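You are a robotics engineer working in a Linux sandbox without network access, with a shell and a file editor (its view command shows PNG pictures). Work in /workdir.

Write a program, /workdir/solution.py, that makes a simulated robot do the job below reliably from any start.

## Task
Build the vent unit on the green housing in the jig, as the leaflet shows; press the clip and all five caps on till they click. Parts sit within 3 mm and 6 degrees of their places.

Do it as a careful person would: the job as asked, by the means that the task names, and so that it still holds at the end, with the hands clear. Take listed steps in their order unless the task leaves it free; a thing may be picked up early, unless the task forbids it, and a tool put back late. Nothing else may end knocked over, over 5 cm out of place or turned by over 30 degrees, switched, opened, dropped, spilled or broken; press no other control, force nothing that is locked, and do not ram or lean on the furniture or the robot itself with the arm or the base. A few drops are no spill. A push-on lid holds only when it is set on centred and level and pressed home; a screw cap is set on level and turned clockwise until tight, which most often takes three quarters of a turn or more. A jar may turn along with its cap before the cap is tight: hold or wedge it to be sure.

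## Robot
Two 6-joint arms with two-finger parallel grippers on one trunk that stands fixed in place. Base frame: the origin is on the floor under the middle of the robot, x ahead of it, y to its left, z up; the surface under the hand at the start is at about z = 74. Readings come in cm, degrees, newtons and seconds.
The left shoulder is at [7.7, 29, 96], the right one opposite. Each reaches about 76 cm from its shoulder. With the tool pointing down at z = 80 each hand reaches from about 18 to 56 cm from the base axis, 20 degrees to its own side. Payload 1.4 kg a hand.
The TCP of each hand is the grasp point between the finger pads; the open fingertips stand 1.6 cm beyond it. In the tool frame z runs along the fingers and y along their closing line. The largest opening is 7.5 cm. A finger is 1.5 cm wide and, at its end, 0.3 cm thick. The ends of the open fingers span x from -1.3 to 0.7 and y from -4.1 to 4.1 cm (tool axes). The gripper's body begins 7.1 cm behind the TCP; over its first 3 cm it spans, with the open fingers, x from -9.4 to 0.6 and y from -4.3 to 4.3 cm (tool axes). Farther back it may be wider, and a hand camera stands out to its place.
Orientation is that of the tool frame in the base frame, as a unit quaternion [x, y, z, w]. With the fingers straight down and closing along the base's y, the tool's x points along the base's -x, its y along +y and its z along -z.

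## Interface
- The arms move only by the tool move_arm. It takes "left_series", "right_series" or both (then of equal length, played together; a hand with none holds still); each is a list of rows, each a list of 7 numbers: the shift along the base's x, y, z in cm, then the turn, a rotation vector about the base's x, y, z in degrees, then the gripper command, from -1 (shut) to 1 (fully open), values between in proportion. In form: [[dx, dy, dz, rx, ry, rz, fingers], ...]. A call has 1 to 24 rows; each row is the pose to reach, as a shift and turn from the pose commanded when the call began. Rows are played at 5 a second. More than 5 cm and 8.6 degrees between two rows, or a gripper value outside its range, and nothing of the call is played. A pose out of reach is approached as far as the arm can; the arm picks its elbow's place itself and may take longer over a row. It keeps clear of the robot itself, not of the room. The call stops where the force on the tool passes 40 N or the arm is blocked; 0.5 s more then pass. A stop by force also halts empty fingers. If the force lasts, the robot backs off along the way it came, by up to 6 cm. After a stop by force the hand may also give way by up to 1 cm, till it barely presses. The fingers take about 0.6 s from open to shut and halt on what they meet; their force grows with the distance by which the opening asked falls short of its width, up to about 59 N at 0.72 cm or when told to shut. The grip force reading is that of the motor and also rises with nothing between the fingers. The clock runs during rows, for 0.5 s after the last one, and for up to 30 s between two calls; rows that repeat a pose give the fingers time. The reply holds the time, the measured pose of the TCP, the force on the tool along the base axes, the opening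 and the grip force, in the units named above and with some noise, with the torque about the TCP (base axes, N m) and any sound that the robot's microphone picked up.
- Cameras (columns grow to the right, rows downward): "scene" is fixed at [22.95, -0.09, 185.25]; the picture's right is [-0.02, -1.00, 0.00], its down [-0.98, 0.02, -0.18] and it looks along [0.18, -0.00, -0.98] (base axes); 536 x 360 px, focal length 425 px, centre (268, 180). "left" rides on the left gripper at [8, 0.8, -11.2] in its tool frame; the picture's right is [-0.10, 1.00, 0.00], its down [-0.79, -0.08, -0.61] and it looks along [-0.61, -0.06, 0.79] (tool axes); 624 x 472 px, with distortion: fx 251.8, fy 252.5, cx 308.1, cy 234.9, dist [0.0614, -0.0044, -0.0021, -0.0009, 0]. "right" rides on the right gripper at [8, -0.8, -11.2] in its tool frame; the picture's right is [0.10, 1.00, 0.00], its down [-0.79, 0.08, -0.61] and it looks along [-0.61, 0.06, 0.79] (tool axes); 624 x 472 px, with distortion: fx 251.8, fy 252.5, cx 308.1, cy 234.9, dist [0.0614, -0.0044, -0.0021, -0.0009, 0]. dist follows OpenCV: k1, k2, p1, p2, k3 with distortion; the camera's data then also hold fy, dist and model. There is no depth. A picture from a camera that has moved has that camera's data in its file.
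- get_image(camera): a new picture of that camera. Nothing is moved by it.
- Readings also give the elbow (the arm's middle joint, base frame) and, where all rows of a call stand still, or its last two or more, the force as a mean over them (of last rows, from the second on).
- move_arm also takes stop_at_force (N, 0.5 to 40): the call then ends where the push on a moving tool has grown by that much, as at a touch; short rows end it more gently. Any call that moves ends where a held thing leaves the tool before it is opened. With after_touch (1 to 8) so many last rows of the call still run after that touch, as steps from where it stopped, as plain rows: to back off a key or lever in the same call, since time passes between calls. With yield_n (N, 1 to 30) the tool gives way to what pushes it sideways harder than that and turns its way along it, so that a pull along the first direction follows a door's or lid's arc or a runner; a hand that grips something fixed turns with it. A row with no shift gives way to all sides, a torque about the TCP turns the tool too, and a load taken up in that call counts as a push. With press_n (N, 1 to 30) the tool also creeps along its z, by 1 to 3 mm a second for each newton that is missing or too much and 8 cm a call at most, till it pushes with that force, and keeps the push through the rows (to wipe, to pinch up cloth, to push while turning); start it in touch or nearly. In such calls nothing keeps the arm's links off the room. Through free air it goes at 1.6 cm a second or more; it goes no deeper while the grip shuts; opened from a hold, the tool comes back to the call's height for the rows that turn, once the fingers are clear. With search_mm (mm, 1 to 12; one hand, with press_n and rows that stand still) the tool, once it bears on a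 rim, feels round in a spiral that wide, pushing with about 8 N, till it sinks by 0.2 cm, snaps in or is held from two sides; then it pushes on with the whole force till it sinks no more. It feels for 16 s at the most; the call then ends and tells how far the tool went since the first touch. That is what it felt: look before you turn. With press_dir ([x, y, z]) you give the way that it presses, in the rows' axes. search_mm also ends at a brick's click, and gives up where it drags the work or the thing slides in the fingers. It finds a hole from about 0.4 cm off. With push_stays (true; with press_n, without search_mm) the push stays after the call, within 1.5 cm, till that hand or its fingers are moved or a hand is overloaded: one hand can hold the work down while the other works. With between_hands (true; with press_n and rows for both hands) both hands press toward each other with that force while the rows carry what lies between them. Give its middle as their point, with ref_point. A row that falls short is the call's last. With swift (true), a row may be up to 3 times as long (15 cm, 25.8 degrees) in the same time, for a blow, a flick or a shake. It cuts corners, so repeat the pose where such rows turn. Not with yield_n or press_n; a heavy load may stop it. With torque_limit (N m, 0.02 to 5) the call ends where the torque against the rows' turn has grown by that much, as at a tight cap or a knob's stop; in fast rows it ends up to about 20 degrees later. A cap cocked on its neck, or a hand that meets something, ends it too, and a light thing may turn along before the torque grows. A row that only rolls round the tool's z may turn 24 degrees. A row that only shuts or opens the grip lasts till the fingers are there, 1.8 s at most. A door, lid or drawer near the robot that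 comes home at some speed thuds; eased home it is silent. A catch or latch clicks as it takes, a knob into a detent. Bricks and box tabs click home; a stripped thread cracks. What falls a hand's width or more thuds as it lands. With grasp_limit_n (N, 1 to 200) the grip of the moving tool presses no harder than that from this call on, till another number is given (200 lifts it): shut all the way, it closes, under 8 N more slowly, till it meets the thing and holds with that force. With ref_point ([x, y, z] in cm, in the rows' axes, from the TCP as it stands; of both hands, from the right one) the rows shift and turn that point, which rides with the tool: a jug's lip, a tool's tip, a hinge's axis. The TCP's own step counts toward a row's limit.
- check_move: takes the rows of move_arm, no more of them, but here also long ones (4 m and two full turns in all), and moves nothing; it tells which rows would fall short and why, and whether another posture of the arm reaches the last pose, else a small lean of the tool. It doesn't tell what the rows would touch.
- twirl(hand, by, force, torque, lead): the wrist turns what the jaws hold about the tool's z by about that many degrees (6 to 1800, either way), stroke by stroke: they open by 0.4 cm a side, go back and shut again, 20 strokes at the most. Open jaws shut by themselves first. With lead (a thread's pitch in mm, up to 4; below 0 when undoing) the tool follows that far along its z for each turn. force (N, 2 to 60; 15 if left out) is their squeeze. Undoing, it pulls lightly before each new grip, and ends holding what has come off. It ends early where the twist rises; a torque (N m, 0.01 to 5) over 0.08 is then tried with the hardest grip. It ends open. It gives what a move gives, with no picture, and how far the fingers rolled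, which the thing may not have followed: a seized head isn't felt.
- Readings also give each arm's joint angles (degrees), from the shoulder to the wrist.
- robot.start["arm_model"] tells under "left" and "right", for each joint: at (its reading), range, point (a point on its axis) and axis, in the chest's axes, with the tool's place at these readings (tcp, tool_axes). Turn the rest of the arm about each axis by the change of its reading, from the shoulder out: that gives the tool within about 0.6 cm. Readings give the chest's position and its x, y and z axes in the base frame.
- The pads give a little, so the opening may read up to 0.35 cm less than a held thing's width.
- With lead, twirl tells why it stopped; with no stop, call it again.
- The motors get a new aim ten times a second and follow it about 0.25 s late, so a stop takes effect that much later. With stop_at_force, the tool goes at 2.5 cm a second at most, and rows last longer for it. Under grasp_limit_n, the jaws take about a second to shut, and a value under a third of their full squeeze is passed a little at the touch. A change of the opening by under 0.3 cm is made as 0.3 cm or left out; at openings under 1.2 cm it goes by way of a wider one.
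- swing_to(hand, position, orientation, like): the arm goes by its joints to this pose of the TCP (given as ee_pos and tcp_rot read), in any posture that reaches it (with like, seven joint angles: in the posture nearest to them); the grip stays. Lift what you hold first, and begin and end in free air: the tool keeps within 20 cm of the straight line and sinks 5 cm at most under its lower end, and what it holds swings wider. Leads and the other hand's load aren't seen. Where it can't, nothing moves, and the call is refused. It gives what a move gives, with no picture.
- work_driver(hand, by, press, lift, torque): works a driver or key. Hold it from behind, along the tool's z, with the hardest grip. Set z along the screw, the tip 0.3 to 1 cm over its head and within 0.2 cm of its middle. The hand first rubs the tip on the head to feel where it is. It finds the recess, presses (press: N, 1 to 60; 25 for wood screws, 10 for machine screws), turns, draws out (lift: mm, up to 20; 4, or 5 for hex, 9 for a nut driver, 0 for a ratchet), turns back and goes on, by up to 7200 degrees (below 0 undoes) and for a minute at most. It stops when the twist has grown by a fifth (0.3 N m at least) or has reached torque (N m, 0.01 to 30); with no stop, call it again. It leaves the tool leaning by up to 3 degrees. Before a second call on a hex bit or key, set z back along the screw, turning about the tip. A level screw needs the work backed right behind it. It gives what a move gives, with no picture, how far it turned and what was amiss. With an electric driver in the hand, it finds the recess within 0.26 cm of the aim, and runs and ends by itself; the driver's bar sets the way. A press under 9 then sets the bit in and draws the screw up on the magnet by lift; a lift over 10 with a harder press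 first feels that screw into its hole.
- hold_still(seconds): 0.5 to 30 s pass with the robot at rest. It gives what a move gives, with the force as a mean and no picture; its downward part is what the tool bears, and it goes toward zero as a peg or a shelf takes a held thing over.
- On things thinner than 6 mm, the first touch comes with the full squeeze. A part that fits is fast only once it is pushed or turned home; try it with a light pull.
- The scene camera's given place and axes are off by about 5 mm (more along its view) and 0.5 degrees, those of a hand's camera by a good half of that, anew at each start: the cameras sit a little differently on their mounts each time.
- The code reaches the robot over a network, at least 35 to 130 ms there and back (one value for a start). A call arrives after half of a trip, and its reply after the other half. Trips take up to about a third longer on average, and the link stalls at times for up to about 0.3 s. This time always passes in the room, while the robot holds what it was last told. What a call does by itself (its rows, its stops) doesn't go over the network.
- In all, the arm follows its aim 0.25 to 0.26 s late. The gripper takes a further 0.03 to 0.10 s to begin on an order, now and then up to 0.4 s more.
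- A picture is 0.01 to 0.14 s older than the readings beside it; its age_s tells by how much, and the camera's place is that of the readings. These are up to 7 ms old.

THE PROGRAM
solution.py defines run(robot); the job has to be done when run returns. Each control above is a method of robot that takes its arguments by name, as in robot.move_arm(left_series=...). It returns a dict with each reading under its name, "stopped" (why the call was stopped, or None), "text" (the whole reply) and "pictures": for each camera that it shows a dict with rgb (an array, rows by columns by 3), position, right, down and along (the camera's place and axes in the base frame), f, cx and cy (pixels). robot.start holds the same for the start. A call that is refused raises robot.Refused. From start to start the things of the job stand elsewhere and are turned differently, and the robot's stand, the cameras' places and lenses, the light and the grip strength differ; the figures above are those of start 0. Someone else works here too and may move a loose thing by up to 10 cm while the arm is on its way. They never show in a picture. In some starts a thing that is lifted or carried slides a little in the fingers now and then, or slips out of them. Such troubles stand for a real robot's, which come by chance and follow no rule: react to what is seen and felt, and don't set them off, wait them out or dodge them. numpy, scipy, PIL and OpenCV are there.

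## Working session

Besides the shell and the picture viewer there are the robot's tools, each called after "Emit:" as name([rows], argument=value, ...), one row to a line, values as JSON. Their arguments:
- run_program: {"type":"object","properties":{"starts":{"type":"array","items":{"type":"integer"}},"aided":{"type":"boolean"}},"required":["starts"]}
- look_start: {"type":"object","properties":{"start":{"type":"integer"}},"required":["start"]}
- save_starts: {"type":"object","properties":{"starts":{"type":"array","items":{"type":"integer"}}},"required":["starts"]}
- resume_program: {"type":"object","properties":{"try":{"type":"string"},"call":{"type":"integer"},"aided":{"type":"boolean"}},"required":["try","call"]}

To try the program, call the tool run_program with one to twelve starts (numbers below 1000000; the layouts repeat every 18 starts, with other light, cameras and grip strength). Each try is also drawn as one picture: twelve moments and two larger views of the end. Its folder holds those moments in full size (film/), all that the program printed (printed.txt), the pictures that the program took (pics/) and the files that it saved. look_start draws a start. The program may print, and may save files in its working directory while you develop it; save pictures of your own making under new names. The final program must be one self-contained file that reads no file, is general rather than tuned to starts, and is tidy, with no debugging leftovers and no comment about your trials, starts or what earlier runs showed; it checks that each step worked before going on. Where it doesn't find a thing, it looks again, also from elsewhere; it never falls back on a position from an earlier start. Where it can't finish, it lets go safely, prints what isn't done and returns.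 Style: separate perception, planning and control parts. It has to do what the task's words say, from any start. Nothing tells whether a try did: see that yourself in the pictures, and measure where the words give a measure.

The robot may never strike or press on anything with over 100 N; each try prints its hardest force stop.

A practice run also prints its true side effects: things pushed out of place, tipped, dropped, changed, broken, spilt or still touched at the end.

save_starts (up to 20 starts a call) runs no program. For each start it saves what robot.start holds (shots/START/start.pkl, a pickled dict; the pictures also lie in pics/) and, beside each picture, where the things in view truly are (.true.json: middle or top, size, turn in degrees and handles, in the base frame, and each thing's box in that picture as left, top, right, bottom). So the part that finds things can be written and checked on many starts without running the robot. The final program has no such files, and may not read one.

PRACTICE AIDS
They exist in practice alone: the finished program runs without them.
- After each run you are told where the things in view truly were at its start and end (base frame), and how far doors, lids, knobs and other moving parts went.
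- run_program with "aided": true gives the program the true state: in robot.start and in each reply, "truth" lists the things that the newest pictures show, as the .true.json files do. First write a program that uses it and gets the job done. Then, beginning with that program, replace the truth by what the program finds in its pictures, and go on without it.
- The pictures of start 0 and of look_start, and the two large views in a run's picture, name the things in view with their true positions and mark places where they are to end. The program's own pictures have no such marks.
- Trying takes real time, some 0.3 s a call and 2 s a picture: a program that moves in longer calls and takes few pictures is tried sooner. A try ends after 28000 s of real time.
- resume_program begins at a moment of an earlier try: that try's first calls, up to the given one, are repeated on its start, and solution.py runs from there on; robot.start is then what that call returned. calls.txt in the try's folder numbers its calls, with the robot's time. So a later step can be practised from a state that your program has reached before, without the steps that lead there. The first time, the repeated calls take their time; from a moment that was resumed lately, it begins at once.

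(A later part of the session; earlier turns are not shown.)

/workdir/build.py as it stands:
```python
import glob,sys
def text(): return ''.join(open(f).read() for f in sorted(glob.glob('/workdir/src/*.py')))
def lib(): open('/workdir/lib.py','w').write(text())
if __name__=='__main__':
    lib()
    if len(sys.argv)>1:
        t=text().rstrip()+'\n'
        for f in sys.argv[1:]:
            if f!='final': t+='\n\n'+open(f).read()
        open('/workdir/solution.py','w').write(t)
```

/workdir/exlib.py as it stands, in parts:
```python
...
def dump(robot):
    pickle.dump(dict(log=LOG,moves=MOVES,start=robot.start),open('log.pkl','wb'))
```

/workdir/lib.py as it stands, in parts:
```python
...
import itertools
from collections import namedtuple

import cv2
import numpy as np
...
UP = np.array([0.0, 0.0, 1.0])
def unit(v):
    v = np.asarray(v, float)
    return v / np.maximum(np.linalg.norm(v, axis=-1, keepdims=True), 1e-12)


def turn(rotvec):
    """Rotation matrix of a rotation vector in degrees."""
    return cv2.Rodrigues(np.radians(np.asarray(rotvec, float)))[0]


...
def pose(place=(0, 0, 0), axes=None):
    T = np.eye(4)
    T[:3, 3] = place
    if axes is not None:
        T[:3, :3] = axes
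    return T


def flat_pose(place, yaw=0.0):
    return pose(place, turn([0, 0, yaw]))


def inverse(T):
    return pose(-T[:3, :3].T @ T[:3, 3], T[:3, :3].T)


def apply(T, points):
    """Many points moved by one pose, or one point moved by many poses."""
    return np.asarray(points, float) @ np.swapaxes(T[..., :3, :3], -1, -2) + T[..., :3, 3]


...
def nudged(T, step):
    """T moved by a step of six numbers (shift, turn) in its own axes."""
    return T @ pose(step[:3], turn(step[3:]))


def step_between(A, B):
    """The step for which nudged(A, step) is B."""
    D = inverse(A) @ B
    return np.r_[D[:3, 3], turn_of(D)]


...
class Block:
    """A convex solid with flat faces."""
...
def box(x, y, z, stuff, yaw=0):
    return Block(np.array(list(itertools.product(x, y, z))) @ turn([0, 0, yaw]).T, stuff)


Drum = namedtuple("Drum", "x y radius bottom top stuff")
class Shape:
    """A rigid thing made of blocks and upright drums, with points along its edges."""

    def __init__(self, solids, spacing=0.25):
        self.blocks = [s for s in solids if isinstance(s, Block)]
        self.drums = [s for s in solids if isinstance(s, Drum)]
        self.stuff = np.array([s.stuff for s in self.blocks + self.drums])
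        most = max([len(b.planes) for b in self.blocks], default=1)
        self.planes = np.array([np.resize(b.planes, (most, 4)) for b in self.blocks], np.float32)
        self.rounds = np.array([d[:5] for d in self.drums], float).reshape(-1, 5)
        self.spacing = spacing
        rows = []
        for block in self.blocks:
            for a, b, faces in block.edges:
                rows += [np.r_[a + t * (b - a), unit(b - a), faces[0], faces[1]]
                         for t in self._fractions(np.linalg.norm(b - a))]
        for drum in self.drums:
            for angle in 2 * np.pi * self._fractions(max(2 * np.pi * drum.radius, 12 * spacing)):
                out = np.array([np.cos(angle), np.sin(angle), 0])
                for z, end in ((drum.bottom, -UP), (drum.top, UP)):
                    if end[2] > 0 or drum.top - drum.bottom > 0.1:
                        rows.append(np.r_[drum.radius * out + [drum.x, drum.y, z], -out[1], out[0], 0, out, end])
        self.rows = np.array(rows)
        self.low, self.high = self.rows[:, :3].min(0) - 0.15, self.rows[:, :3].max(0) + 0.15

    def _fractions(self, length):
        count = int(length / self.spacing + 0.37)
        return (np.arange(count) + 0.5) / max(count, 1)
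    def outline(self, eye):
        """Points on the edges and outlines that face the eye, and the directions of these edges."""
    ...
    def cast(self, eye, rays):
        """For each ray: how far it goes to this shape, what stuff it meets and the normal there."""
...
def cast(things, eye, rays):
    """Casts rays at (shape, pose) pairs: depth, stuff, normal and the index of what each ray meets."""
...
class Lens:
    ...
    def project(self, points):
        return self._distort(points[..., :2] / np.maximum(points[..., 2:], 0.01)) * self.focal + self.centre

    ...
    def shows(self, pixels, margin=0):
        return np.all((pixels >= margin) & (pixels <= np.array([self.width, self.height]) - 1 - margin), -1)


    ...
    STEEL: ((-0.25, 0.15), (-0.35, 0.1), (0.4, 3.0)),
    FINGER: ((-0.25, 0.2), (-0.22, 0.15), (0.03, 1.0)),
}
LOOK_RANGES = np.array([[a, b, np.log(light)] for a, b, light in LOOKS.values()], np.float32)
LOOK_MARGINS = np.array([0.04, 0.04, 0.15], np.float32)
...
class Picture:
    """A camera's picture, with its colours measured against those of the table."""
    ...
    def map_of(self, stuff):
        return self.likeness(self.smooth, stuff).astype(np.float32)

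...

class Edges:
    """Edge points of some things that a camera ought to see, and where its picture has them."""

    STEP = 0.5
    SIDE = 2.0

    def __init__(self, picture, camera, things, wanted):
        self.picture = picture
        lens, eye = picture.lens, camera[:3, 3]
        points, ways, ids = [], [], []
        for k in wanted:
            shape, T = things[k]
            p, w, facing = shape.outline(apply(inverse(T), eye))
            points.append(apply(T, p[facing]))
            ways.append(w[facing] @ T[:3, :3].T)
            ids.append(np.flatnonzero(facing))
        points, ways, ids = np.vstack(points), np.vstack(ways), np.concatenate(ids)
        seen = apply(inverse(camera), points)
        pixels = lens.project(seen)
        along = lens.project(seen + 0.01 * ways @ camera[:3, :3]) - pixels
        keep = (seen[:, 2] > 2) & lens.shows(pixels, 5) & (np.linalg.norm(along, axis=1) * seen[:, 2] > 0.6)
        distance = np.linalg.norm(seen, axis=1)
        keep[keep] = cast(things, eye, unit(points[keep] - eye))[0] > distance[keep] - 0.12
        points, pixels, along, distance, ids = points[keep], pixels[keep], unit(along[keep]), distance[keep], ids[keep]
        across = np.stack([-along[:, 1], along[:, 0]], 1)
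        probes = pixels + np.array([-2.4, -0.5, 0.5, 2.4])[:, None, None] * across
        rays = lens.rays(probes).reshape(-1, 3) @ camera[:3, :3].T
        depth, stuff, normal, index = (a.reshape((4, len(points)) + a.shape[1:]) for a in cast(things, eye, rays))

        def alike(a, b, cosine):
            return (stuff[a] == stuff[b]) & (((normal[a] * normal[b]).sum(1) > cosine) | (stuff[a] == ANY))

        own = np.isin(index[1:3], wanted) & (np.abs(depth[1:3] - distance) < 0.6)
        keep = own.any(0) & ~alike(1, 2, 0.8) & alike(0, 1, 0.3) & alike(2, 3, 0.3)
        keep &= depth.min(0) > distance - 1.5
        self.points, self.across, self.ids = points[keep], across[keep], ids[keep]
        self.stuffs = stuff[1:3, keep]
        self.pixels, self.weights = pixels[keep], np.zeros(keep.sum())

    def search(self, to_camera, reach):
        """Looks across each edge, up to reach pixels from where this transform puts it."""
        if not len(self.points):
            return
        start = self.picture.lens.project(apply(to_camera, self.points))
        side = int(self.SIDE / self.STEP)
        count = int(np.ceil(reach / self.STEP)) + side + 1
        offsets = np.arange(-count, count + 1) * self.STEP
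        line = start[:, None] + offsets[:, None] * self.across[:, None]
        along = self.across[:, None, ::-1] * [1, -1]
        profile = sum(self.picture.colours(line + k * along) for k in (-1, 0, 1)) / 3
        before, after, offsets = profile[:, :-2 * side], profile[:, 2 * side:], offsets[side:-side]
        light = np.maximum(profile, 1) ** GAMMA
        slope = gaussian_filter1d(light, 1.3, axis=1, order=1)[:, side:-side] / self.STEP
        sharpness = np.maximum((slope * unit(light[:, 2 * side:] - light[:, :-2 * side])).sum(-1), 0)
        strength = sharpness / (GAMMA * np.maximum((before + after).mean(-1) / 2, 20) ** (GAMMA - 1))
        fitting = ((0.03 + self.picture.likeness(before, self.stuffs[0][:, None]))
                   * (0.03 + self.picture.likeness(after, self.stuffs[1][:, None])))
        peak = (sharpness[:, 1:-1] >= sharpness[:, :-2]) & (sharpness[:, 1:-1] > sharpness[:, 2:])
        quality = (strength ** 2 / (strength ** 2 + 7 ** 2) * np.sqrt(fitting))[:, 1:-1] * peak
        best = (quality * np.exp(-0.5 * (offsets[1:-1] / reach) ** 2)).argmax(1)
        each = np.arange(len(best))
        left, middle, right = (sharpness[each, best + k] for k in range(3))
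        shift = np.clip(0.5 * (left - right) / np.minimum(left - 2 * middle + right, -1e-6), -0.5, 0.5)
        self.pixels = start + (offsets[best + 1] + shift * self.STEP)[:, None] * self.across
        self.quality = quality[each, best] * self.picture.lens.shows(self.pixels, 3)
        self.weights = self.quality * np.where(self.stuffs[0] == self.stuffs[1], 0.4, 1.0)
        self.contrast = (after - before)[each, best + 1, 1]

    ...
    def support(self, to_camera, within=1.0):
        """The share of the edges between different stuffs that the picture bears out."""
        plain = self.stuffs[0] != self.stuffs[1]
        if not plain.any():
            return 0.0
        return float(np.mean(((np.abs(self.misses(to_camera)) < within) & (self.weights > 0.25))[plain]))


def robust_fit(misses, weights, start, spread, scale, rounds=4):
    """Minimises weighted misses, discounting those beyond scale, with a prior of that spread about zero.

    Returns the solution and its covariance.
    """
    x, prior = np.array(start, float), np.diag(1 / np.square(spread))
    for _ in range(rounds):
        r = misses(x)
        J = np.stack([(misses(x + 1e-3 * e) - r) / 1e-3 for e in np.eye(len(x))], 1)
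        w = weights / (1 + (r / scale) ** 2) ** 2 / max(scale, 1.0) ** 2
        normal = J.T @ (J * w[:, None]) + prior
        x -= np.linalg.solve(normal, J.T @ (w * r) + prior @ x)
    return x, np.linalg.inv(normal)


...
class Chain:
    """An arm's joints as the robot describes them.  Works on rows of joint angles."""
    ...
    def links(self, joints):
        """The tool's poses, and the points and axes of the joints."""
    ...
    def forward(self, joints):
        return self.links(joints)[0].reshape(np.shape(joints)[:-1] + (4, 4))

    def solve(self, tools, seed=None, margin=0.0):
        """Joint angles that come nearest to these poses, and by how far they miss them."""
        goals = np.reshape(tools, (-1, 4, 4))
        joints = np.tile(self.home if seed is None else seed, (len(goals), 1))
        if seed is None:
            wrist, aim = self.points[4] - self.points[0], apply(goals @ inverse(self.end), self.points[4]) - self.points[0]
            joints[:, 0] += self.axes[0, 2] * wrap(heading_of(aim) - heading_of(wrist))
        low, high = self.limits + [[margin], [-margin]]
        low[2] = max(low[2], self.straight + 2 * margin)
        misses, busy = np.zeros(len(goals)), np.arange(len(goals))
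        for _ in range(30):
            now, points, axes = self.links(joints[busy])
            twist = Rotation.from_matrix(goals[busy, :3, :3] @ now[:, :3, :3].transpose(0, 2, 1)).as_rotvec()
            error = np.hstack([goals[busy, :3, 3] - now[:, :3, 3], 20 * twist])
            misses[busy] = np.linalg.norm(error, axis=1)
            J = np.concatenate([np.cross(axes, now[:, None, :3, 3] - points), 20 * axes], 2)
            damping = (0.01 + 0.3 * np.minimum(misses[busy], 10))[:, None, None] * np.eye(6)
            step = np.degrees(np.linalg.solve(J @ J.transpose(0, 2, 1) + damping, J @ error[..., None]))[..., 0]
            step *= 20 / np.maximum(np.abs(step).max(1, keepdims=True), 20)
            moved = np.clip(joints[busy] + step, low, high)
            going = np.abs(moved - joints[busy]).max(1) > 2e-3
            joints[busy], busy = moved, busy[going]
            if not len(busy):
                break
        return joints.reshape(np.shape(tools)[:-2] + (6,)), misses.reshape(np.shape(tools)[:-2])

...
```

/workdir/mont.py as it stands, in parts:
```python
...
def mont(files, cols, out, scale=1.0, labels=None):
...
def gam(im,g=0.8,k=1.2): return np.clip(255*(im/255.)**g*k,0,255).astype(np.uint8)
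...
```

View /workdir/v/a.png

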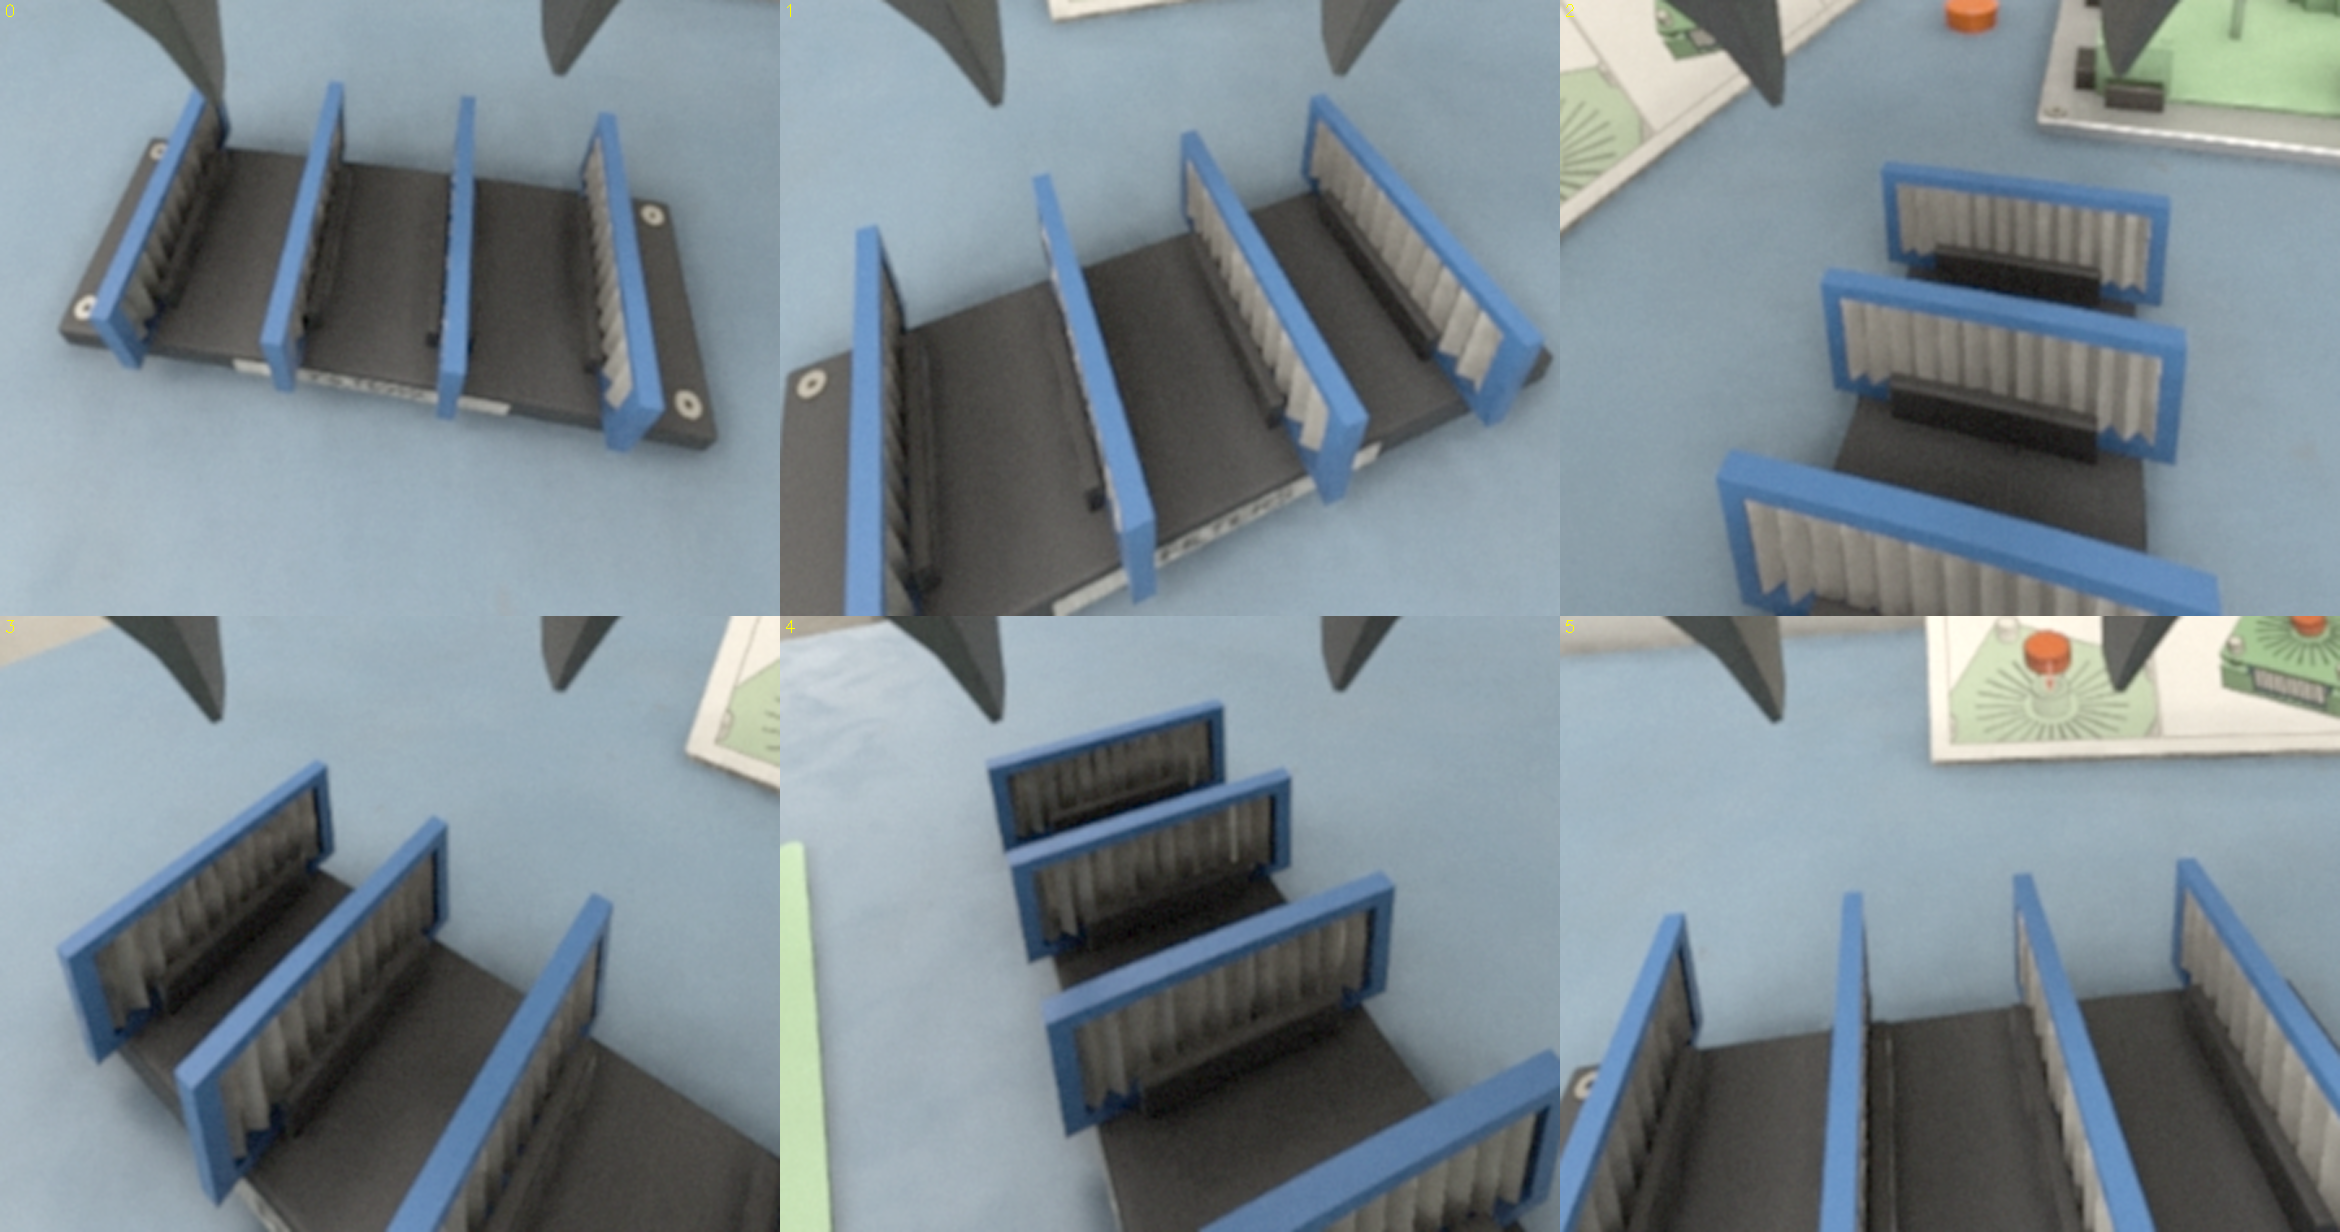

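```bash
cd /workdir && mkdir -p old && cp -r src old/src1 && python3 - <<'E'
s=open('src/a_geom.py').read()
s=s.replace('''    """A rigid thing made of blocks and upright drums, with points along its edges."""
''','''    """A rigid thing made of blocks and upright drums, with points along its edges.

    A solid without stuff only hides what is behind it.
    """
''')
s=s.replace('''        self.rows = np.array(rows)
        self.low, self.high = self.rows[:, :3].min(0) - 0.15, self.rows[:, :3].max(0) + 0.15
''','''        self.rows = np.array(rows)
        corners = [b.corners for b in self.blocks]
        corners += [[(x - r, y - r, bottom), (x + r, y + r, top)] for x, y, r, bottom, top in self.rounds]
        self.low, self.high = np.vstack(corners).min(0), np.vstack(corners).max(0)
''')
s=s.replace("def __init__(self, solids, spacing=0.25):\n","def __init__(self, solids, spacing=0.25):\n        self.solids = solids\n")
open('src/a_geom.py','w').write(s)
E
cat > src/b_shapes.py <<'E'
# ======================================================================================
# Shapes of the things.  Each stands on z = 0 of its own axes.
# ======================================================================================

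ANY, TABLE, GREEN, METAL, DARK, WHITE, YELLOW, BRASS, ORANGE, BLUE, PLEATS, STEEL, FINGER, HOLE = range(14)
QUARTERS = (0, 90, 180, 270)

DIM = dict(plate=9.445, plate_top=0.8, base=7.0, floor=1.16, post_in=4.26, post_top=3.62, pin=5.61, pin_r=0.29,
           pin_top=5.93, spindle_r=0.3, spindle_top=4.25, stop_in=7.07, stop_out=8.06, stop_a=4.04, stop_b=6.59, stop_top=1.99,
           rib=3.7, rib1=6.67, rib2=5.93, rib3=5.71)


def jig_solids(d=DIM):
    g = namedtuple("G", d)(**d)
    solids = [box((-g.plate, g.plate), (-g.plate, g.plate), (0, g.plate_top), METAL),
              box((-g.base, g.base), (-g.base, g.base), (g.plate_top, g.floor), GREEN),
              Drum(0, 0, g.spindle_r, g.floor, g.spindle_top, STEEL)]
    for yaw in QUARTERS:
        x, y = turn([0, 0, yaw])[:2, :2] @ [1, 1]
        solids += [box((g.post_in, g.base), (g.post_in, g.base), (g.floor, g.post_top), GREEN, yaw),
                   Drum(g.pin * x, g.pin * y, g.pin_r, g.post_top, g.pin_top, GREEN)]
        for side in (-1, 1):
            solids += [box((g.stop_in, g.stop_out), (side * g.stop_a, side * g.stop_b), (g.plate_top, g.stop_top), DARK, yaw),
                       box((g.rib1, g.base), (side * g.rib, side * g.post_in), (g.floor, g.post_top), GREEN, yaw),
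                       box((g.rib3, g.rib2), (side * g.rib, side * g.post_in), (g.floor, g.post_top), GREEN, yaw)]
    return solids


def stack(stuff, *steps, hole=None):
    """Drums on top of each other, given by radius and top, with a hole of some radius in the last."""
    bottoms = [0] + [top for _, top in steps]
    drums = [Drum(0, 0, radius, bottom, top, stuff) for (radius, top), bottom in zip(steps, bottoms)]
    return drums + ([Drum(0, 0, hole, bottoms[-1], bottoms[-1] + 0.005, HOLE)] if hole else [])


# Sections through a finger in the tool's axes: z, front x, back x, inner y and outer y.
FINGER_SECTIONS = ((1.6, 0.54, -0.67, 0.0, 0.28), (-0.87, 0.48, -2.63, 0.0, 0.76), (-2.8, 0.52, -4.78, 0.2, 1.49),
                   (-4.3, 0.52, -6.1, 0.2, 2.13), (-5.15, 0.52, -9.3, 0.2, 2.45))


def finger_solids(opening):
    solids = []
    for side in (-1, 1):
        rings = [[(x, side * (opening / 2 + y), z) for x in (front, back) for y in (inner, outer)]
                 for z, front, back, inner, outer in FINGER_SECTIONS]
        solids += [Block(a + b, FINGER) for a, b in zip(rings, rings[1:])]
    half = max(4.5, opening / 2 + 2.7)
    return solids + [box((-9.5, 0.8), (-half, half), (-9.5, -5.0), ANY), box((-8, 0.5), (-4, 4), (-20, -9.5), ANY)]


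@lru_cache(maxsize=None)
def _hand_shape(opening):
    return Shape(finger_solids(opening), 0.2)


def hand_shape(opening):
    return _hand_shape(round(opening * 50) / 50)


JIG = Shape(jig_solids())
TABLE_TOP = Shape([box((-200, 200), (-200, 200), (-1, 0), TABLE)], 100)


E
python3 - <<'E'
s=open('/workdir/src/a_geom.py').read()
s=s.replace("from collections import namedtuple\n","from collections import namedtuple\nfrom functools import lru_cache\n")
s=s.replace("    A solid without stuff only hides what is behind it.\n","    A solid whose stuff is ANY only hides what is behind it.\n")
open('/workdir/src/a_geom.py','w').write(s)
s=open('/workdir/src/c_vision.py').read()
s=s.replace("""    FINGER: ((-0.25, 0.2), (-0.22, 0.15), (0.03, 1.0)),
""","""    FINGER: ((-0.25, 0.2), (-0.22, 0.15), (0.03, 1.0)),
    HOLE: ((-9, 9), (-9, 9), (0.001, 1.2)),
""")
i=s.index('class Edges:'); j=s.index('    def search(')
s=s[:i]+'''class Edges:
    """Edge points that a picture ought to show of some things, and where it has them.

    Things are (shape, pose) pairs in the camera's axes; the others hide them or stand behind them.
    """

    STEP = 0.5
    SIDE = 2.0

    def __init__(self, picture, things, others):
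        self.picture = picture
        lens, scene, eye = picture.lens, things + others, np.zeros(3)
        points, ways, ids = [], [], []
        for shape, T in things:
            p, w, facing = shape.outline(inverse(T)[:3, 3])
            points.append(apply(T, p[facing]))
            ways.append(w[facing] @ T[:3, :3].T)
            ids.append(np.flatnonzero(facing))
        points, ways, ids = np.vstack(points), np.vstack(ways), np.concatenate(ids)
        pixels, distance = lens.project(points), np.linalg.norm(points, axis=1)
        along = lens.project(points + 0.01 * ways) - pixels
        keep = (points[:, 2] > 2) & lens.shows(pixels, 5) & (np.linalg.norm(along, axis=1) * points[:, 2] > 0.6)
        keep[keep] = cast(scene, eye, unit(points[keep]))[0] > distance[keep] - 0.12
        points, pixels, along, distance, ids = points[keep], pixels[keep], unit(along[keep]), distance[keep], ids[keep]
        across = np.stack([-along[:, 1], along[:, 0]], 1)
        probes = lens.rays(pixels + np.array([-2.4, -0.5, 0.5, 2.4])[:, None, None] * across).reshape(-1, 3)
        depth, stuff, normal, index = (a.reshape((4, len(points)) + a.shape[1:]) for a in cast(scene, eye, probes))

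        def alike(a, b, cosine):
            return (stuff[a] == stuff[b]) & (((normal[a] * normal[b]).sum(1) > cosine) | (stuff[a] == ANY))

        own = (index >= 0) & (index < len(things)) & (np.abs(depth - distance) < 0.6)
        keep = own[1:3].any(0) & ~(own & (stuff == ANY)).any(0) & (depth.min(0) > distance - 1.5)
        keep &= ~alike(1, 2, 0.8) & alike(0, 1, 0.3) & alike(2, 3, 0.3)
        self.points, self.across, self.ids = points[keep], across[keep], ids[keep]
        self.stuffs = stuff[1:3, keep]
        self.pixels, self.weights = pixels[keep], np.zeros(keep.sum())

'''+s[j:]
s=s.replace("to_camera","motion").replace("where this transform puts it","where this motion puts it")
i=s.index('def robust_fit(')
s=s[:i]+'''def robust_fit(misses, weights, start, prior, scale, rounds=4):
    """Minimises weighted misses, discounting those beyond scale, with a prior information matrix about zero.

    Returns the solution and its information matrix.
    """
    x = np.array(start, float)
    for _ in range(rounds):
        r = misses(x)
        J = np.stack([(misses(x + 1e-3 * e) - r) / 1e-3 for e in np.eye(len(x))], 1)
        w = weights / (1 + (r / scale) ** 2) ** 2 / max(scale, 1.0) ** 2
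        information = J.T @ (J * w[:, None]) + prior
        x -= np.linalg.solve(information, J.T @ (w * r) + prior @ x)
    return x, information


def information_of(*spread):
    return np.diag(1 / np.square(np.array(spread, float)))


Fit = namedtuple("Fit", "pose information support edges")


def fit_edges(picture, pivot, things, others, prior, reach, start=np.zeros(6)):
    """Moves things together, about a pivot, till their edges lie on those in the picture.

    All poses are in the camera's axes.  The prior is the information on the pivot's step beforehand.
    The fit holds the pivot's new pose.
    """
    step, information, back = start, prior, inverse(pivot)
    for k, r in enumerate([r for r in (16, 11, 8, 5, 3.5) if r <= reach] + [2.5, 1.5]):
        if k == 0 or r in (8, 2.5):
            drawn = nudged(pivot, step)
            edges = Edges(picture, [(shape, drawn @ back @ T) for shape, T in things], others)

        def motion(x, undo=inverse(drawn)):
            return nudged(pivot, x) @ undo

        edges.search(motion(step), r)
        step, information = robust_fit(lambda x: edges.misses(motion(x)), edges.weights, step, prior, 0.55 * r)
    edges.points = apply(motion(step), edges.points)
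    return Fit(nudged(pivot, step), information, edges.support(np.eye(4)), edges)


def seen_from(camera, things):
    back = inverse(camera)
    return [(shape, back @ T) for shape, T in things]


def rough_turn(picture, things, others, span):
    """The turn about the camera, up to span degrees, that lays the colours of things best on the picture."""
    lens = picture.lens
    grid = np.stack(np.meshgrid(np.arange(0, lens.width, 5.0), np.arange(0, lens.height, 5.0)), -1)
    rays = lens.rays(grid.reshape(-1, 2))
    stuff = cast(things, np.zeros(3), rays)[1]
    free = ~np.isfinite(np.min([shape.cast(inverse(T)[:3, 3], rays @ T[:3, :3])[0] for shape, T in others], 0))
    green, table = (cv2.GaussianBlur(picture.map_of(s), (0, 0), 2)[::5, ::5] for s in (GREEN, TABLE))
    free = free.reshape(green.shape)
    marks = [(rays[chosen][::1 + chosen.sum() // 300], chosen.sum() * free * scores) for chosen, scores in
             ((stuff == GREEN, 2 * green - 1), ((stuff == METAL) | (stuff == DARK), 0.6 - 1.2 * (green + table)))
             if chosen.any()]
    best = np.zeros(3)
    for size, count in ((2.5, int(span / 2.5 + 0.99)), (1.0, 1), (0.4, 1)):
        options = best + size * np.array(list(itertools.product(range(-count, count + 1), repeat=3)))
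        turns = Rotation.from_rotvec(options, degrees=True).as_matrix().transpose(0, 2, 1)
        total = np.zeros(len(options))
        for some, scores in marks:
            pixels = lens.project(some @ turns) / 5
            total += map_coordinates(scores, [pixels[..., 1], pixels[..., 0]], order=1).mean(1)
        best = options[total.argmax()]
    return np.r_[0, 0, 0, best]


'''
open('/workdir/src/c_vision.py','w').write(s)
s=open('/workdir/src/d_kinematics.py').read()
s+='''def poses_of(steps):
    """The poses for rows of six numbers (shift, turn)."""
    poses = np.tile(np.eye(4), (len(steps), 1, 1))
    poses[:, :3, 3], poses[:, :3, :3] = steps[:, :3], Rotation.from_rotvec(steps[:, 3:], degrees=True).as_matrix()
    return poses


class Calibration:
    """Where a hand's camera truly is, in the jig's axes, at given joint readings; learnt from views of the jig."""

    # Spreads of the joints' offsets, of their sag, of the base's pose and of the camera's mount.
    SPREAD = np.r_[0.7, 1, 1, 3.5, 3, 3.5, 0.01, 0.7, 0.7, 0.7, 0.5, 0.2,
                   3, 3, 1, 0.2, 0.2, 2.5, 0.35, 0.35, 0.35, 0.35, 0.35, 0.35]
    SCATTER = np.square([0.06, 0.06, 0.06, 0.12, 0.12, 0.12])
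    LEVERS = np.array([50, 50, 30, 15, 15, 5])

    def __init__(self, chain, base, mount):
        self.chain, self.base, self.mount = chain, base, mount
        self.errors = np.zeros(len(self.SPREAD))
        self.joints, self.cameras, self.weights = [], [], []

    def _bends(self, joints):
        tools, points, axes = self.chain.links(joints)
        weight = apply(tools, [-3.5, 0, -11])[:, None]
        return (np.cross(weight - points, -UP) * axes).sum(-1) / self.LEVERS

    def _cameras(self, joints, bends, errors):
        tools = self.chain.forward(joints + errors[:6] + errors[6:12] * bends)
        return nudged(self.base, errors[12:18]) @ tools @ nudged(self.mount, errors[18:])

    def camera(self, joints):
        return self._cameras(joints, self._bends(joints)[0], self.errors)

    def solve(self, cameras, seed=None, margin=0.0):
        """The joint readings at which the camera has these poses, and by how far they miss them."""
        base, mount = nudged(self.base, self.errors[12:18]), nudged(self.mount, self.errors[18:])
        joints, misses = self.chain.solve(inverse(base) @ cameras @ inverse(mount), seed, margin, self.errors[:6])
        return joints - self.errors[6:12] * self._bends(joints).reshape(joints.shape), misses

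    def learn(self, joints, camera, information):
        self.joints.append(joints)
        self.cameras.append(inverse(camera))
        covariance = np.linalg.inv(information) + np.diag(self.SCATTER)
        self.weights.append(np.linalg.cholesky(np.linalg.inv(covariance)).T)
        joints, backs, weights = np.array(self.joints), np.array(self.cameras), np.array(self.weights)
        bends = self._bends(joints)

        def misses(x):
            D = backs @ self._cameras(joints, bends, x)
            steps = np.hstack([D[:, :3, 3], Rotation.from_matrix(D[:, :3, :3]).as_rotvec(degrees=True)])
            return (weights @ steps[..., None]).ravel()

        for scale in (30, 4) if len(joints) < 8 else (4,):
            self.errors = robust_fit(misses, scale ** 2, self.errors, information_of(*self.SPREAD), scale, 2)[0]


'''
s=s.replace("def solve(self, tools, seed=None, margin=0.0):\n        \"\"\"Joint angles that come nearest to these poses, and by how far they miss them.\"\"\"",
 "def solve(self, tools, seed=None, margin=0.0, offsets=0.0):\n        \"\"\"Joint angles that, with offsets added, come nearest to these poses, and by how far they miss them.\"\"\"")
s=s.replace("self.links(joints[busy])","self.links(joints[busy] + offsets)")
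i=s.index("def poses_of"); j=s.index("class Calibration"); s=s[:i]+s[j:]
open('/workdir/src/d_kinematics.py','w').write(s)
E
cat > dv.py <<'E'
import build; build.lib()
from lib import *
from mont import *
import pickle,time
np.set_printoptions(precision=2,suppress=True,linewidth=170)
def draw(pic,edges_list,s=3,crop=True,pad=25,found=False):
    im=gam(np.ascontiguousarray(pic.rgb[...,::-1]).astype(np.uint8)); im=cv2.resize(im,None,fx=s,fy=s,interpolation=cv2.INTER_CUBIC); A=[]
    for e in edges_list:
        if not len(e.points): continue
        uv=pic.lens.project(e.points); m=e.misses(np.eye(4)); A.append(uv)
        for p,w,r in zip(e.pixels if found else uv,e.weights,m):
            c=(0,255,255) if w>.2 and abs(r)<.6 else (0,0,255) if w>.2 else (255,0,255)
            cv2.circle(im,tuple(int(v) for v in np.round(((p+.5)*s-.5)*8)),8,c,-1,cv2.LINE_AA,3)
    if crop and A:
        A=np.vstack(A); lo=np.maximum(A.min(0)-pad,0).astype(int)*s; hi=(A.max(0)+pad).astype(int)*s; im=im[lo[1]:hi[1],lo[0]:hi[0]]
    return cv2.rotate(im,cv2.ROTATE_180)
def nominal_mount(start,h):
    ch=Chain(start,h); return inverse(ch.forward(ch.home))@Picture(start['pictures'][h]).given
E
cat > t3.py <<'E'
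from dv import *
out={}
for run,H in(('004_start1',[41.8,15.3,74]),('004_start0',[51.8,5.3,74])):
    L=pickle.load(open(f'runs/{run}/log.pkl','rb'))
    for h in('left','right'):
        ch=Chain(L['start'],h); M=nominal_mount(L['start'],h); print(run,h,M[:3,3],Rotation.from_matrix(M[:3,:3]).as_euler('ZXY',degrees=True))
        cal=Calibration(ch,inverse(flat_pose(np.array(H)+[1,-.7,0],1.5)),M); n=0
        for l in L['log']:
            if l['cam']!=h: continue
            t0=time.time(); pic=Picture(l['pictures'][h]); q=ch.solve(pic.given@inverse(M))[0]; cam=cal.camera(q)
            things=seen_from(cam,[(JIG,np.eye(4))]); hand=[(hand_shape(7.5),inverse(M))]
            st=rough_turn(pic,things,hand,10 if n==0 else 5) if n<4 else np.zeros(6); t1=time.time()
            f=fit_edges(pic,np.eye(4),things,hand+seen_from(cam,[(TABLE_TOP,np.eye(4))]),information_of(1.5,1.5,1.5,4,4,4),11 if n<4 else 5,st); t2=time.time()
            new=cam@inverse(f.pose)
            if f.support>.5: cal.learn(q,new,f.information); n+=1
            print(n,'sup %.2f'%f.support,step_between(cam,new),'tcp',(new@inverse(M)-cam@inverse(M))[:3,3],'%.2f %.2f %.2f'%(t1-t0,t2-t1,time.time()-t2))
        print(cal.errors); out[run,h]=cal.errors,cal.base,cal.mount
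pickle.dump(out,open('cal.pkl','wb'))
E
python3 t3.py
```

```text
004_start1 left [  8.01   0.74 -11.24] [ 95.62 -37.68   0.03]
1 sup 0.93 [ 1.31 -0.42 -0.48 -0.28  0.5  -1.66] tcp [ 1.53 -0.11  0.15] 0.19 0.16 0.01
2 sup 0.91 [-0.03  0.24  0.04 -0.08 -0.2   0.3 ] tcp [-0.13 -0.2   0.12] 0.10 0.20 0.01
3 sup 0.95 [-0.06  0.09  0.03  0.18  0.07  0.  ] tcp [-0.04 -0.05  0.01] 0.09 0.23 0.01
4 sup 0.96 [-0.22 -0.08 -0.2   0.31  0.36  0.34] tcp [-0.15  0.24 -0.06] 0.09 0.15 0.01
5 sup 0.93 [-0.07  0.11  0.01  0.05 -0.03  0.3 ] tcp [-0.06 -0.06  0.09] 0.01 0.10 0.01
6 sup 0.89 [-0.11 -0.06 -0.07 -0.05 -0.1   0.04] tcp [-0.15 -0.01 -0.02] 0.01 0.14 0.01
7 sup 0.94 [ 0.01 -0.1  -0.15  0.13 -0.28 -0.17] tcp [-0.17  0.11  0.01] 0.01 0.12 0.02
8 sup 0.88 [ 0.13 -0.13 -0.11 -0.15  0.24  0.12] tcp [ 0.05  0.23 -0.  ] 0.01 0.16 0.01
9 sup 0.95 [-0.02  0.05 -0.03 -0.04 -0.18  0.03] tcp [-0.03 -0.06  0.06] 0.01 0.16 0.01
10 sup 0.93 [ 0.11  0.08 -0.    0.27  0.09  0.09] tcp [0.04 0.13 0.02] 0.01 0.09 0.01
11 sup 0.87 [-0.03  0.1   0.09  0.23  0.24  0.13] tcp [ 0.09  0.04 -0.01] 0.01 0.14 0.01
12 sup 0.89 [ 0.    0.02 -0.04  0.11  0.1   0.13] tcp [-0.05  0.02  0.01] 0.01 0.16 0.01
13 sup 0.93 [-0.04  0.05 -0.09  0.09 -0.2  -0.02] tcp [-0.04 -0.11  0.06] 0.01 0.15 0.01
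14 sup 0.93 [-0.02 -0.05  0.13 -0.22 -0.16  0.01] tcp [ 0.08 -0.03 -0.11] 0.01 0.12 0.01
15 sup 0.91 [ 0.02  0.03  0.03  0.18  0.13 -0.02] tcp [-0.01  0.05 -0.03] 0.01 0.13 0.01
16 sup 0.87 [-0.01  0.05  0.04  0.12  0.04 -0.14] tcp [0.04 0.01 0.  ] 0.01 0.17 0.01
17 sup 0.92 [-0.07 -0.03 -0.04  0.02  0.02  0.13] tcp [-0.02 -0.08  0.01] 0.01 0.13 0.01
18 sup 0.94 [-0.06  0.04  0.03  0.17  0.1   0.12] tcp [ 0.03 -0.02 -0.03] 0.01 0.12 0.01
19 sup 0.97 [-0.    0.14  0.1  -0.07  0.04 -0.14] tcp [ 0.14  0.11 -0.02] 0.01 0.15 0.01
20 sup 0.82 [-0.1  -0.03  0.01  0.08  0.17 -0.  ] tcp [ 0.03 -0.05 -0.05] 0.01 0.16 0.01
21 sup 0.89 [-0.02 -0.1  -0.16  0.05 -0.06  0.09] tcp [-0.11 -0.15 -0.05] 0.01 0.12 0.01
22 sup 0.96 [-0.06  0.01  0.04 -0.08 -0.08 -0.07] tcp [ 0.09 -0.01 -0.02] 0.01 0.12 0.01
[-0.19 -0.96  0.45  0.83 -0.66 -0.38  0.    0.68  0.06  0.74  0.45 -0.    2.07 -1.63 -0.29  0.03 -0.06  1.55  0.09  0.17 -0.37  0.17  0.3   0.21]
004_start1 right [  7.9   -0.78 -11.21] [ 84.47 -37.65   0.07]
1 sup 0.93 [-1.51  0.11  0.63  2.17 -1.3   2.34] tcp [ 0.98 -1.56 -0.56] 0.11 0.24 0.01
2 sup 0.89 [ 0.05 -0.2  -0.21 -0.17 -0.46 -0.26] tcp [-0.21 -0.16 -0.02] 0.10 0.28 0.01
3 sup 0.91 [ 0.14 -0.01 -0.04  0.18  0.27 -0.21] tcp [-0.16  0.14 -0.03] 0.09 0.19 0.01
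4 sup 0.88 [ 0.04  0.08 -0.03  0.05  0.06 -0.21] tcp [-0.01  0.05  0.07] 0.09 0.24 0.01
5 sup 0.94 [-0.06 -0.02  0.15  0.1  -0.05 -0.04] tcp [ 0.12  0.02 -0.11] 0.01 0.15 0.01
6 sup 0.94 [ 0.07  0.07 -0.03  0.06 -0.06 -0.27] tcp [-0.04  0.04  0.06] 0.01 0.15 0.02
7 sup 0.80 [-0.25 -0.09 -0.07  0.05 -0.24 -0.23] tcp [ 0.22 -0.25 -0.07] 0.01 0.13 0.02
8 sup 0.94 [ 0.04  0.08  0.02  0.08 -0.01 -0.15] tcp [-0.    0.06  0.04] 0.01 0.17 0.01
9 sup 0.94 [-0.01 -0.02 -0.02  0.01 -0.23 -0.12] tcp [ 0.05 -0.05 -0.01] 0.01 0.17 0.01
10 sup 0.83 [-0.    0.01 -0.01 -0.02 -0.21 -0.1 ] tcp [ 0.05 -0.02  0.02] 0.01 0.17 0.01
11 sup 0.82 [-0.02 -0.04  0.01 -0.1  -0.17 -0.01] tcp [ 0.05 -0.02 -0.02] 0.01 0.17 0.01
12 sup 0.96 [ 0.02 -0.04 -0.05 -0.13 -0.13  0.  ] tcp [-0.   -0.04  0.03] 0.01 0.16 0.01
13 sup 0.77 [ 0.07  0.03 -0.02  0.03  0.01 -0.05] tcp [-0.07  0.    0.03] 0.01 0.16 0.01
14 sup 0.88 [-0.01  0.02 -0.04 -0.03 -0.15  0.07] tcp [ 0.04 -0.03  0.05] 0.01 0.16 0.01
15 sup 0.91 [ 0.03  0.08  0.05 -0.04  0.11 -0.04] tcp [-0.05  0.09  0.06] 0.01 0.16 0.01
16 sup 0.78 [-0.03 -0.06 -0.07 -0.01 -0.12 -0.04] tcp [ 0.06 -0.09 -0.03] 0.01 0.17 0.01
17 sup 0.90 [ 0.02  0.12 -0.01  0.    0.03 -0.04] tcp [-0.03  0.04  0.11] 0.01 0.15 0.01
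18 sup 0.90 [-0.01 -0.07  0.    0.07 -0.07  0.06] tcp [ 0.03 -0.04 -0.07] 0.01 0.16 0.01
19 sup 0.86 [ 0.06  0.05  0.08 -0.    0.05 -0.06] tcp [-0.08  0.08  0.01] 0.01 0.17 0.01
20 sup 0.96 [-0.02  0.02  0.07  0.04 -0.04  0.1 ] tcp [ 0.02  0.07 -0.03] 0.01 0.12 0.01
21 sup 0.82 [ 0.05 -0.01  0.05  0.03 -0.   -0.01] tcp [-0.06  0.01 -0.03] 0.01 0.17 0.01
22 sup 0.91 [ 0.03 -0.08 -0.07 -0.04 -0.23  0.13] tcp [ 0.07 -0.07 -0.02] 0.01 0.14 0.01
[ 0.04 -0.64  0.42  1.19 -0.73  4.35  0.    0.56  0.24  0.14  0.25 -0.    2.7  -2.48 -0.24 -0.16 -0.37  1.34  0.05 -0.08 -0.11  0.6  -0.06 -0.  ]
004_start0 left [  7.99   0.83 -11.2 ] [ 95.69 -37.74   0.03]
1 sup 0.79 [0.01 0.89 1.47 0.29 4.89 3.98] tcp [ 0.82 -1.88  0.23] 0.12 0.22 0.01
2 sup 0.96 [ 0.17 -0.47  0.05 -0.1  -0.15 -0.36] tcp [ 0.19  0.27 -0.33] 0.09 0.23 0.02
3 sup 0.98 [-0.08 -0.16  0.03  0.1  -0.04 -0.08] tcp [-0.07  0.05 -0.19] 0.09 0.13 0.02
4 sup 0.94 [-0.19 -0.04 -0.1   0.1  -0.04  0.02] tcp [-0.2   0.09 -0.06] 0.09 0.14 0.02
5 sup 0.96 [ 0.12 -0.04 -0.08 -0.01  0.25  0.09] tcp [0.16 0.12 0.02] 0.01 0.08 0.02
6 sup 0.97 [ 0.03 -0.22  0.05 -0.15  0.12 -0.08] tcp [ 0.05  0.1  -0.17] 0.01 0.16 0.02
7 sup 0.97 [-0.03 -0.14  0.03 -0.21  0.2  -0.02] tcp [ 0.01  0.05 -0.08] 0.01 0.16 0.02
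8 sup 0.97 [ 0.09 -0.04  0.09  0.23  0.17  0.11] tcp [ 0.14  0.02 -0.11] 0.01 0.08 0.01
9 sup 0.92 [-0.08  0.08  0.17 -0.08  0.05  0.05] tcp [ 0.04 -0.21  0.02] 0.01 0.14 0.01
10 sup 0.87 [ 0.05  0.02  0.04 -0.01 -0.04 -0.01] tcp [ 0.05 -0.01 -0.  ] 0.01 0.15 0.01
11 sup 0.97 [-0.11 -0.01  0.03 -0.18 -0.18  0.05] tcp [-0.08 -0.14  0.01] 0.01 0.13 0.01
11 sup 0.02 [-0.46 -0.7  -0.02 -1.26  0.59  1.14] tcp [-0.39 -0.02 -0.32] 0.01 0.17 0.00
12 sup 0.93 [-0.28 -0.13 -0.04 -0.27 -0.15  0.05] tcp [-0.25 -0.2  -0.05] 0.01 0.17 0.01
13 sup 0.96 [-0.24 -0.07 -0.08 -0.01 -0.06  0.21] tcp [-0.17 -0.21 -0.04] 0.01 0.09 0.01
14 sup 0.96 [-0.04  0.12 -0.14 -0.05 -0.2  -0.05] tcp [-0.11 -0.07  0.17] 0.01 0.17 0.01
15 sup 0.96 [-0.01 -0.08  0.1  -0.1   0.18  0.16] tcp [ 0.08  0.02 -0.08] 0.01 0.08 0.01
16 sup 0.92 [ 0.26 -0.2  -0.06  0.1   0.11  0.5 ] tcp [-0.14  0.28 -0.19] 0.01 0.17 0.01
17 sup 0.94 [-0.    0.01 -0.05 -0.02 -0.07  0.1 ] tcp [-0.04 -0.02  0.04] 0.01 0.18 0.01
18 sup 0.96 [-0.07  0.08  0.01  0.09 -0.25 -0.07] tcp [ 0.05 -0.12  0.06] 0.01 0.14 0.01
19 sup 0.94 [ 0.13  0.04  0.07  0.05  0.03 -0.06] tcp [0.03 0.15 0.  ] 0.01 0.15 0.01
20 sup 0.88 [ 0.04  0.03  0.09 -0.08  0.14 -0.  ] tcp [0.04 0.12 0.02] 0.01 0.16 0.01
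20 sup 0.23 [-0.61 -0.64 -0.35 -1.43  1.17  0.51] tcp [-0.07 -0.56  0.03] 0.01 0.14 0.00
[-0.13 -0.69 -0.34 -5.47  0.14  0.92  0.    0.78 -0.15  0.4   0.18 -0.   -0.91 -1.82 -0.28  0.33 -0.33  1.85  0.38 -0.27  0.64 -0.13 -0.01 -0.13]
004_start0 right [  8.08  -0.74 -11.17] [ 84.52 -37.74   0.04]
1 sup 0.96 [-2.05  0.53  1.55  1.14  4.18 -4.65] tcp [ 1.18 -1.45 -0.21] 0.12 0.20 0.02
2 sup 0.93 [ 0.14  0.01 -0.13  0.13  0.35  0.06] tcp [-0.22  0.15  0.01] 0.08 0.18 0.02
3 sup 0.89 [-0.3  -0.09  0.12  0.05 -0.08 -0.  ] tcp [ 0.22 -0.26 -0.12] 0.09 0.21 0.02
4 sup 0.95 [-0.07 -0.04  0.08  0.08 -0.14 -0.08] tcp [ 0.09 -0.07 -0.09] 0.08 0.25 0.02
5 sup 0.96 [ 0.06 -0.03  0.07  0.1  -0.1  -0.11] tcp [ 0.01  0.05 -0.09] 0.01 0.15 0.02
6 sup 0.91 [ 0.16 -0.05 -0.09 -0.01  0.15  0.01] tcp [-0.2   0.11 -0.02] 0.01 0.13 0.02
7 sup 0.92 [-0.05 -0.06  0.   -0.    0.13  0.05] tcp [-0.   -0.03 -0.05] 0.01 0.12 0.02
8 sup 0.91 [ 0.08  0.02  0.01 -0.04  0.15 -0.1 ] tcp [-0.08  0.09  0.01] 0.01 0.14 0.01
9 sup 0.88 [ 0.11  0.06 -0.    0.13  0.07 -0.05] tcp [-0.09  0.08  0.02] 0.01 0.16 0.01
10 sup 0.95 [-0.18 -0.12 -0.04  0.    0.05  0.06] tcp [ 0.09 -0.17 -0.08] 0.01 0.12 0.01
11 sup 0.91 [ 0.08  0.02  0.03 -0.03 -0.05 -0.13] tcp [-0.03  0.07 -0.  ] 0.01 0.16 0.01
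12 sup 0.91 [ 0.02  0.02  0.01  0.09  0.   -0.03] tcp [-0.02  0.02 -0.  ] 0.01 0.15 0.01
13 sup 0.97 [-0.14 -0.02 -0.06 -0.06 -0.16  0.01] tcp [ 0.15 -0.11  0.04] 0.01 0.15 0.01
14 sup 0.77 [ 0.03 -0.04 -0.01  0.05 -0.07  0.07] tcp [-0.02 -0.02 -0.04] 0.01 0.17 0.01
15 sup 0.97 [-0.12 -0.06 -0.13 -0.07 -0.15  0.02] tcp [ 0.13 -0.16  0.04] 0.01 0.12 0.01
16 sup 0.79 [ 0.06 -0.03  0.06  0.1  -0.04  0.07] tcp [-0.04  0.04 -0.07] 0.01 0.18 0.01
17 sup 0.81 [-0.01  0.06  0.02  0.07  0.06  0.  ] tcp [-0.01  0.03  0.04] 0.01 0.17 0.02
18 sup 0.92 [-0.11 -0.02 -0.23  0.06 -0.21  0.12] tcp [ 0.16 -0.22  0.07] 0.01 0.17 0.01
19 sup 0.81 [-0.01  0.06 -0.01  0.06  0.06  0.04] tcp [-0.01  0.01  0.04] 0.01 0.18 0.01
20 sup 0.88 [-0.02 -0.06 -0.21  0.06 -0.2   0.2 ] tcp [ 0.16 -0.17  0.04] 0.01 0.15 0.01
21 sup 0.89 [-0.05 -0.03 -0.15  0.14 -0.07  0.17] tcp [ 0.14 -0.11  0.01] 0.01 0.12 0.01
22 sup 0.92 [-0.03  0.02  0.13 -0.21 -0.21 -0.05] tcp [-0.01  0.16 -0.05] 0.01 0.14 0.01
[ 0.04 -0.98  0.29  1.56 -1.   -4.36  0.    0.66  0.11  0.34  0.43  0.    2.57 -2.26 -0.47 -0.24 -0.34  1.22  0.12 -0.02 -0.03 -0.21  0.23  0.09]
```

```bash
cd /workdir && cat > t4.py <<'E'
from dv import *
rd=lambda r,h:pose(r[h+'_ee_pos'],Rotation.from_quat(r[h+'_tcp_rot']).as_matrix())
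for h in('left','right'):
    A=[];B=[]
    for k in range(18):
        s=pickle.load(open(f'shots/{k}/start.pkl','rb')); G=Picture(s['pictures'][h]).given
        for X,M in((A,inverse(rd(s,h))@G),(B,nominal_mount(s,h))): X.append(np.r_[M[:3,3],Rotation.from_matrix(M[:3,:3]).as_euler('ZXY',degrees=True)])
    print(h,np.mean(A,0),np.std(A,0),np.mean(B,0),np.std(B,0))
L=pickle.load(open('runs/004_start0/log.pkl','rb'))
for h in('left','right'):
    A=np.array([(lambda M:np.r_[M[:3,3],Rotation.from_matrix(M[:3,:3]).as_euler('ZXY',degrees=True)])(inverse(rd(l['read'],h))@Picture(l['pictures'][h]).given) for l in L['log'] if l['cam']==h]); print(A.mean(0),A.std(0))
mont([up(L['log'][k]['pictures']['left']['rgb']) for k in(11,21)],2,'v/a.png')
print([Picture(L['log'][k]['pictures']['left']).balance for k in(10,11,21)])
E
python3 t4.py
```

```text
left [  8.     0.79 -11.22  95.59 -37.71   0.01] [0.03 0.04 0.02 0.06 0.07 0.05] [  8.01   0.8  -11.22  95.61 -37.73   0.02] [0.03 0.03 0.02 0.05 0.07 0.04]
right [  8.03  -0.78 -11.18  84.43 -37.73   0.01] [0.07 0.05 0.02 0.08 0.09 0.08] [  8.03  -0.78 -11.18  84.42 -37.73   0.02] [0.07 0.05 0.01 0.05 0.07 0.04]
[  7.99   0.81 -11.22  95.64 -37.72  -0.04] [0.03 0.03 0.05 0.05 0.08 0.09]
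[  8.01  -0.71 -11.19  84.46 -37.75  -0.04] [0.05 0.03 0.02 0.05 0.04 0.06]
[array([ 0.03, -0.  ,  4.56]), array([ 0.03, -0.  ,  4.52]), array([ 0.06, -0.01,  4.68])]
```

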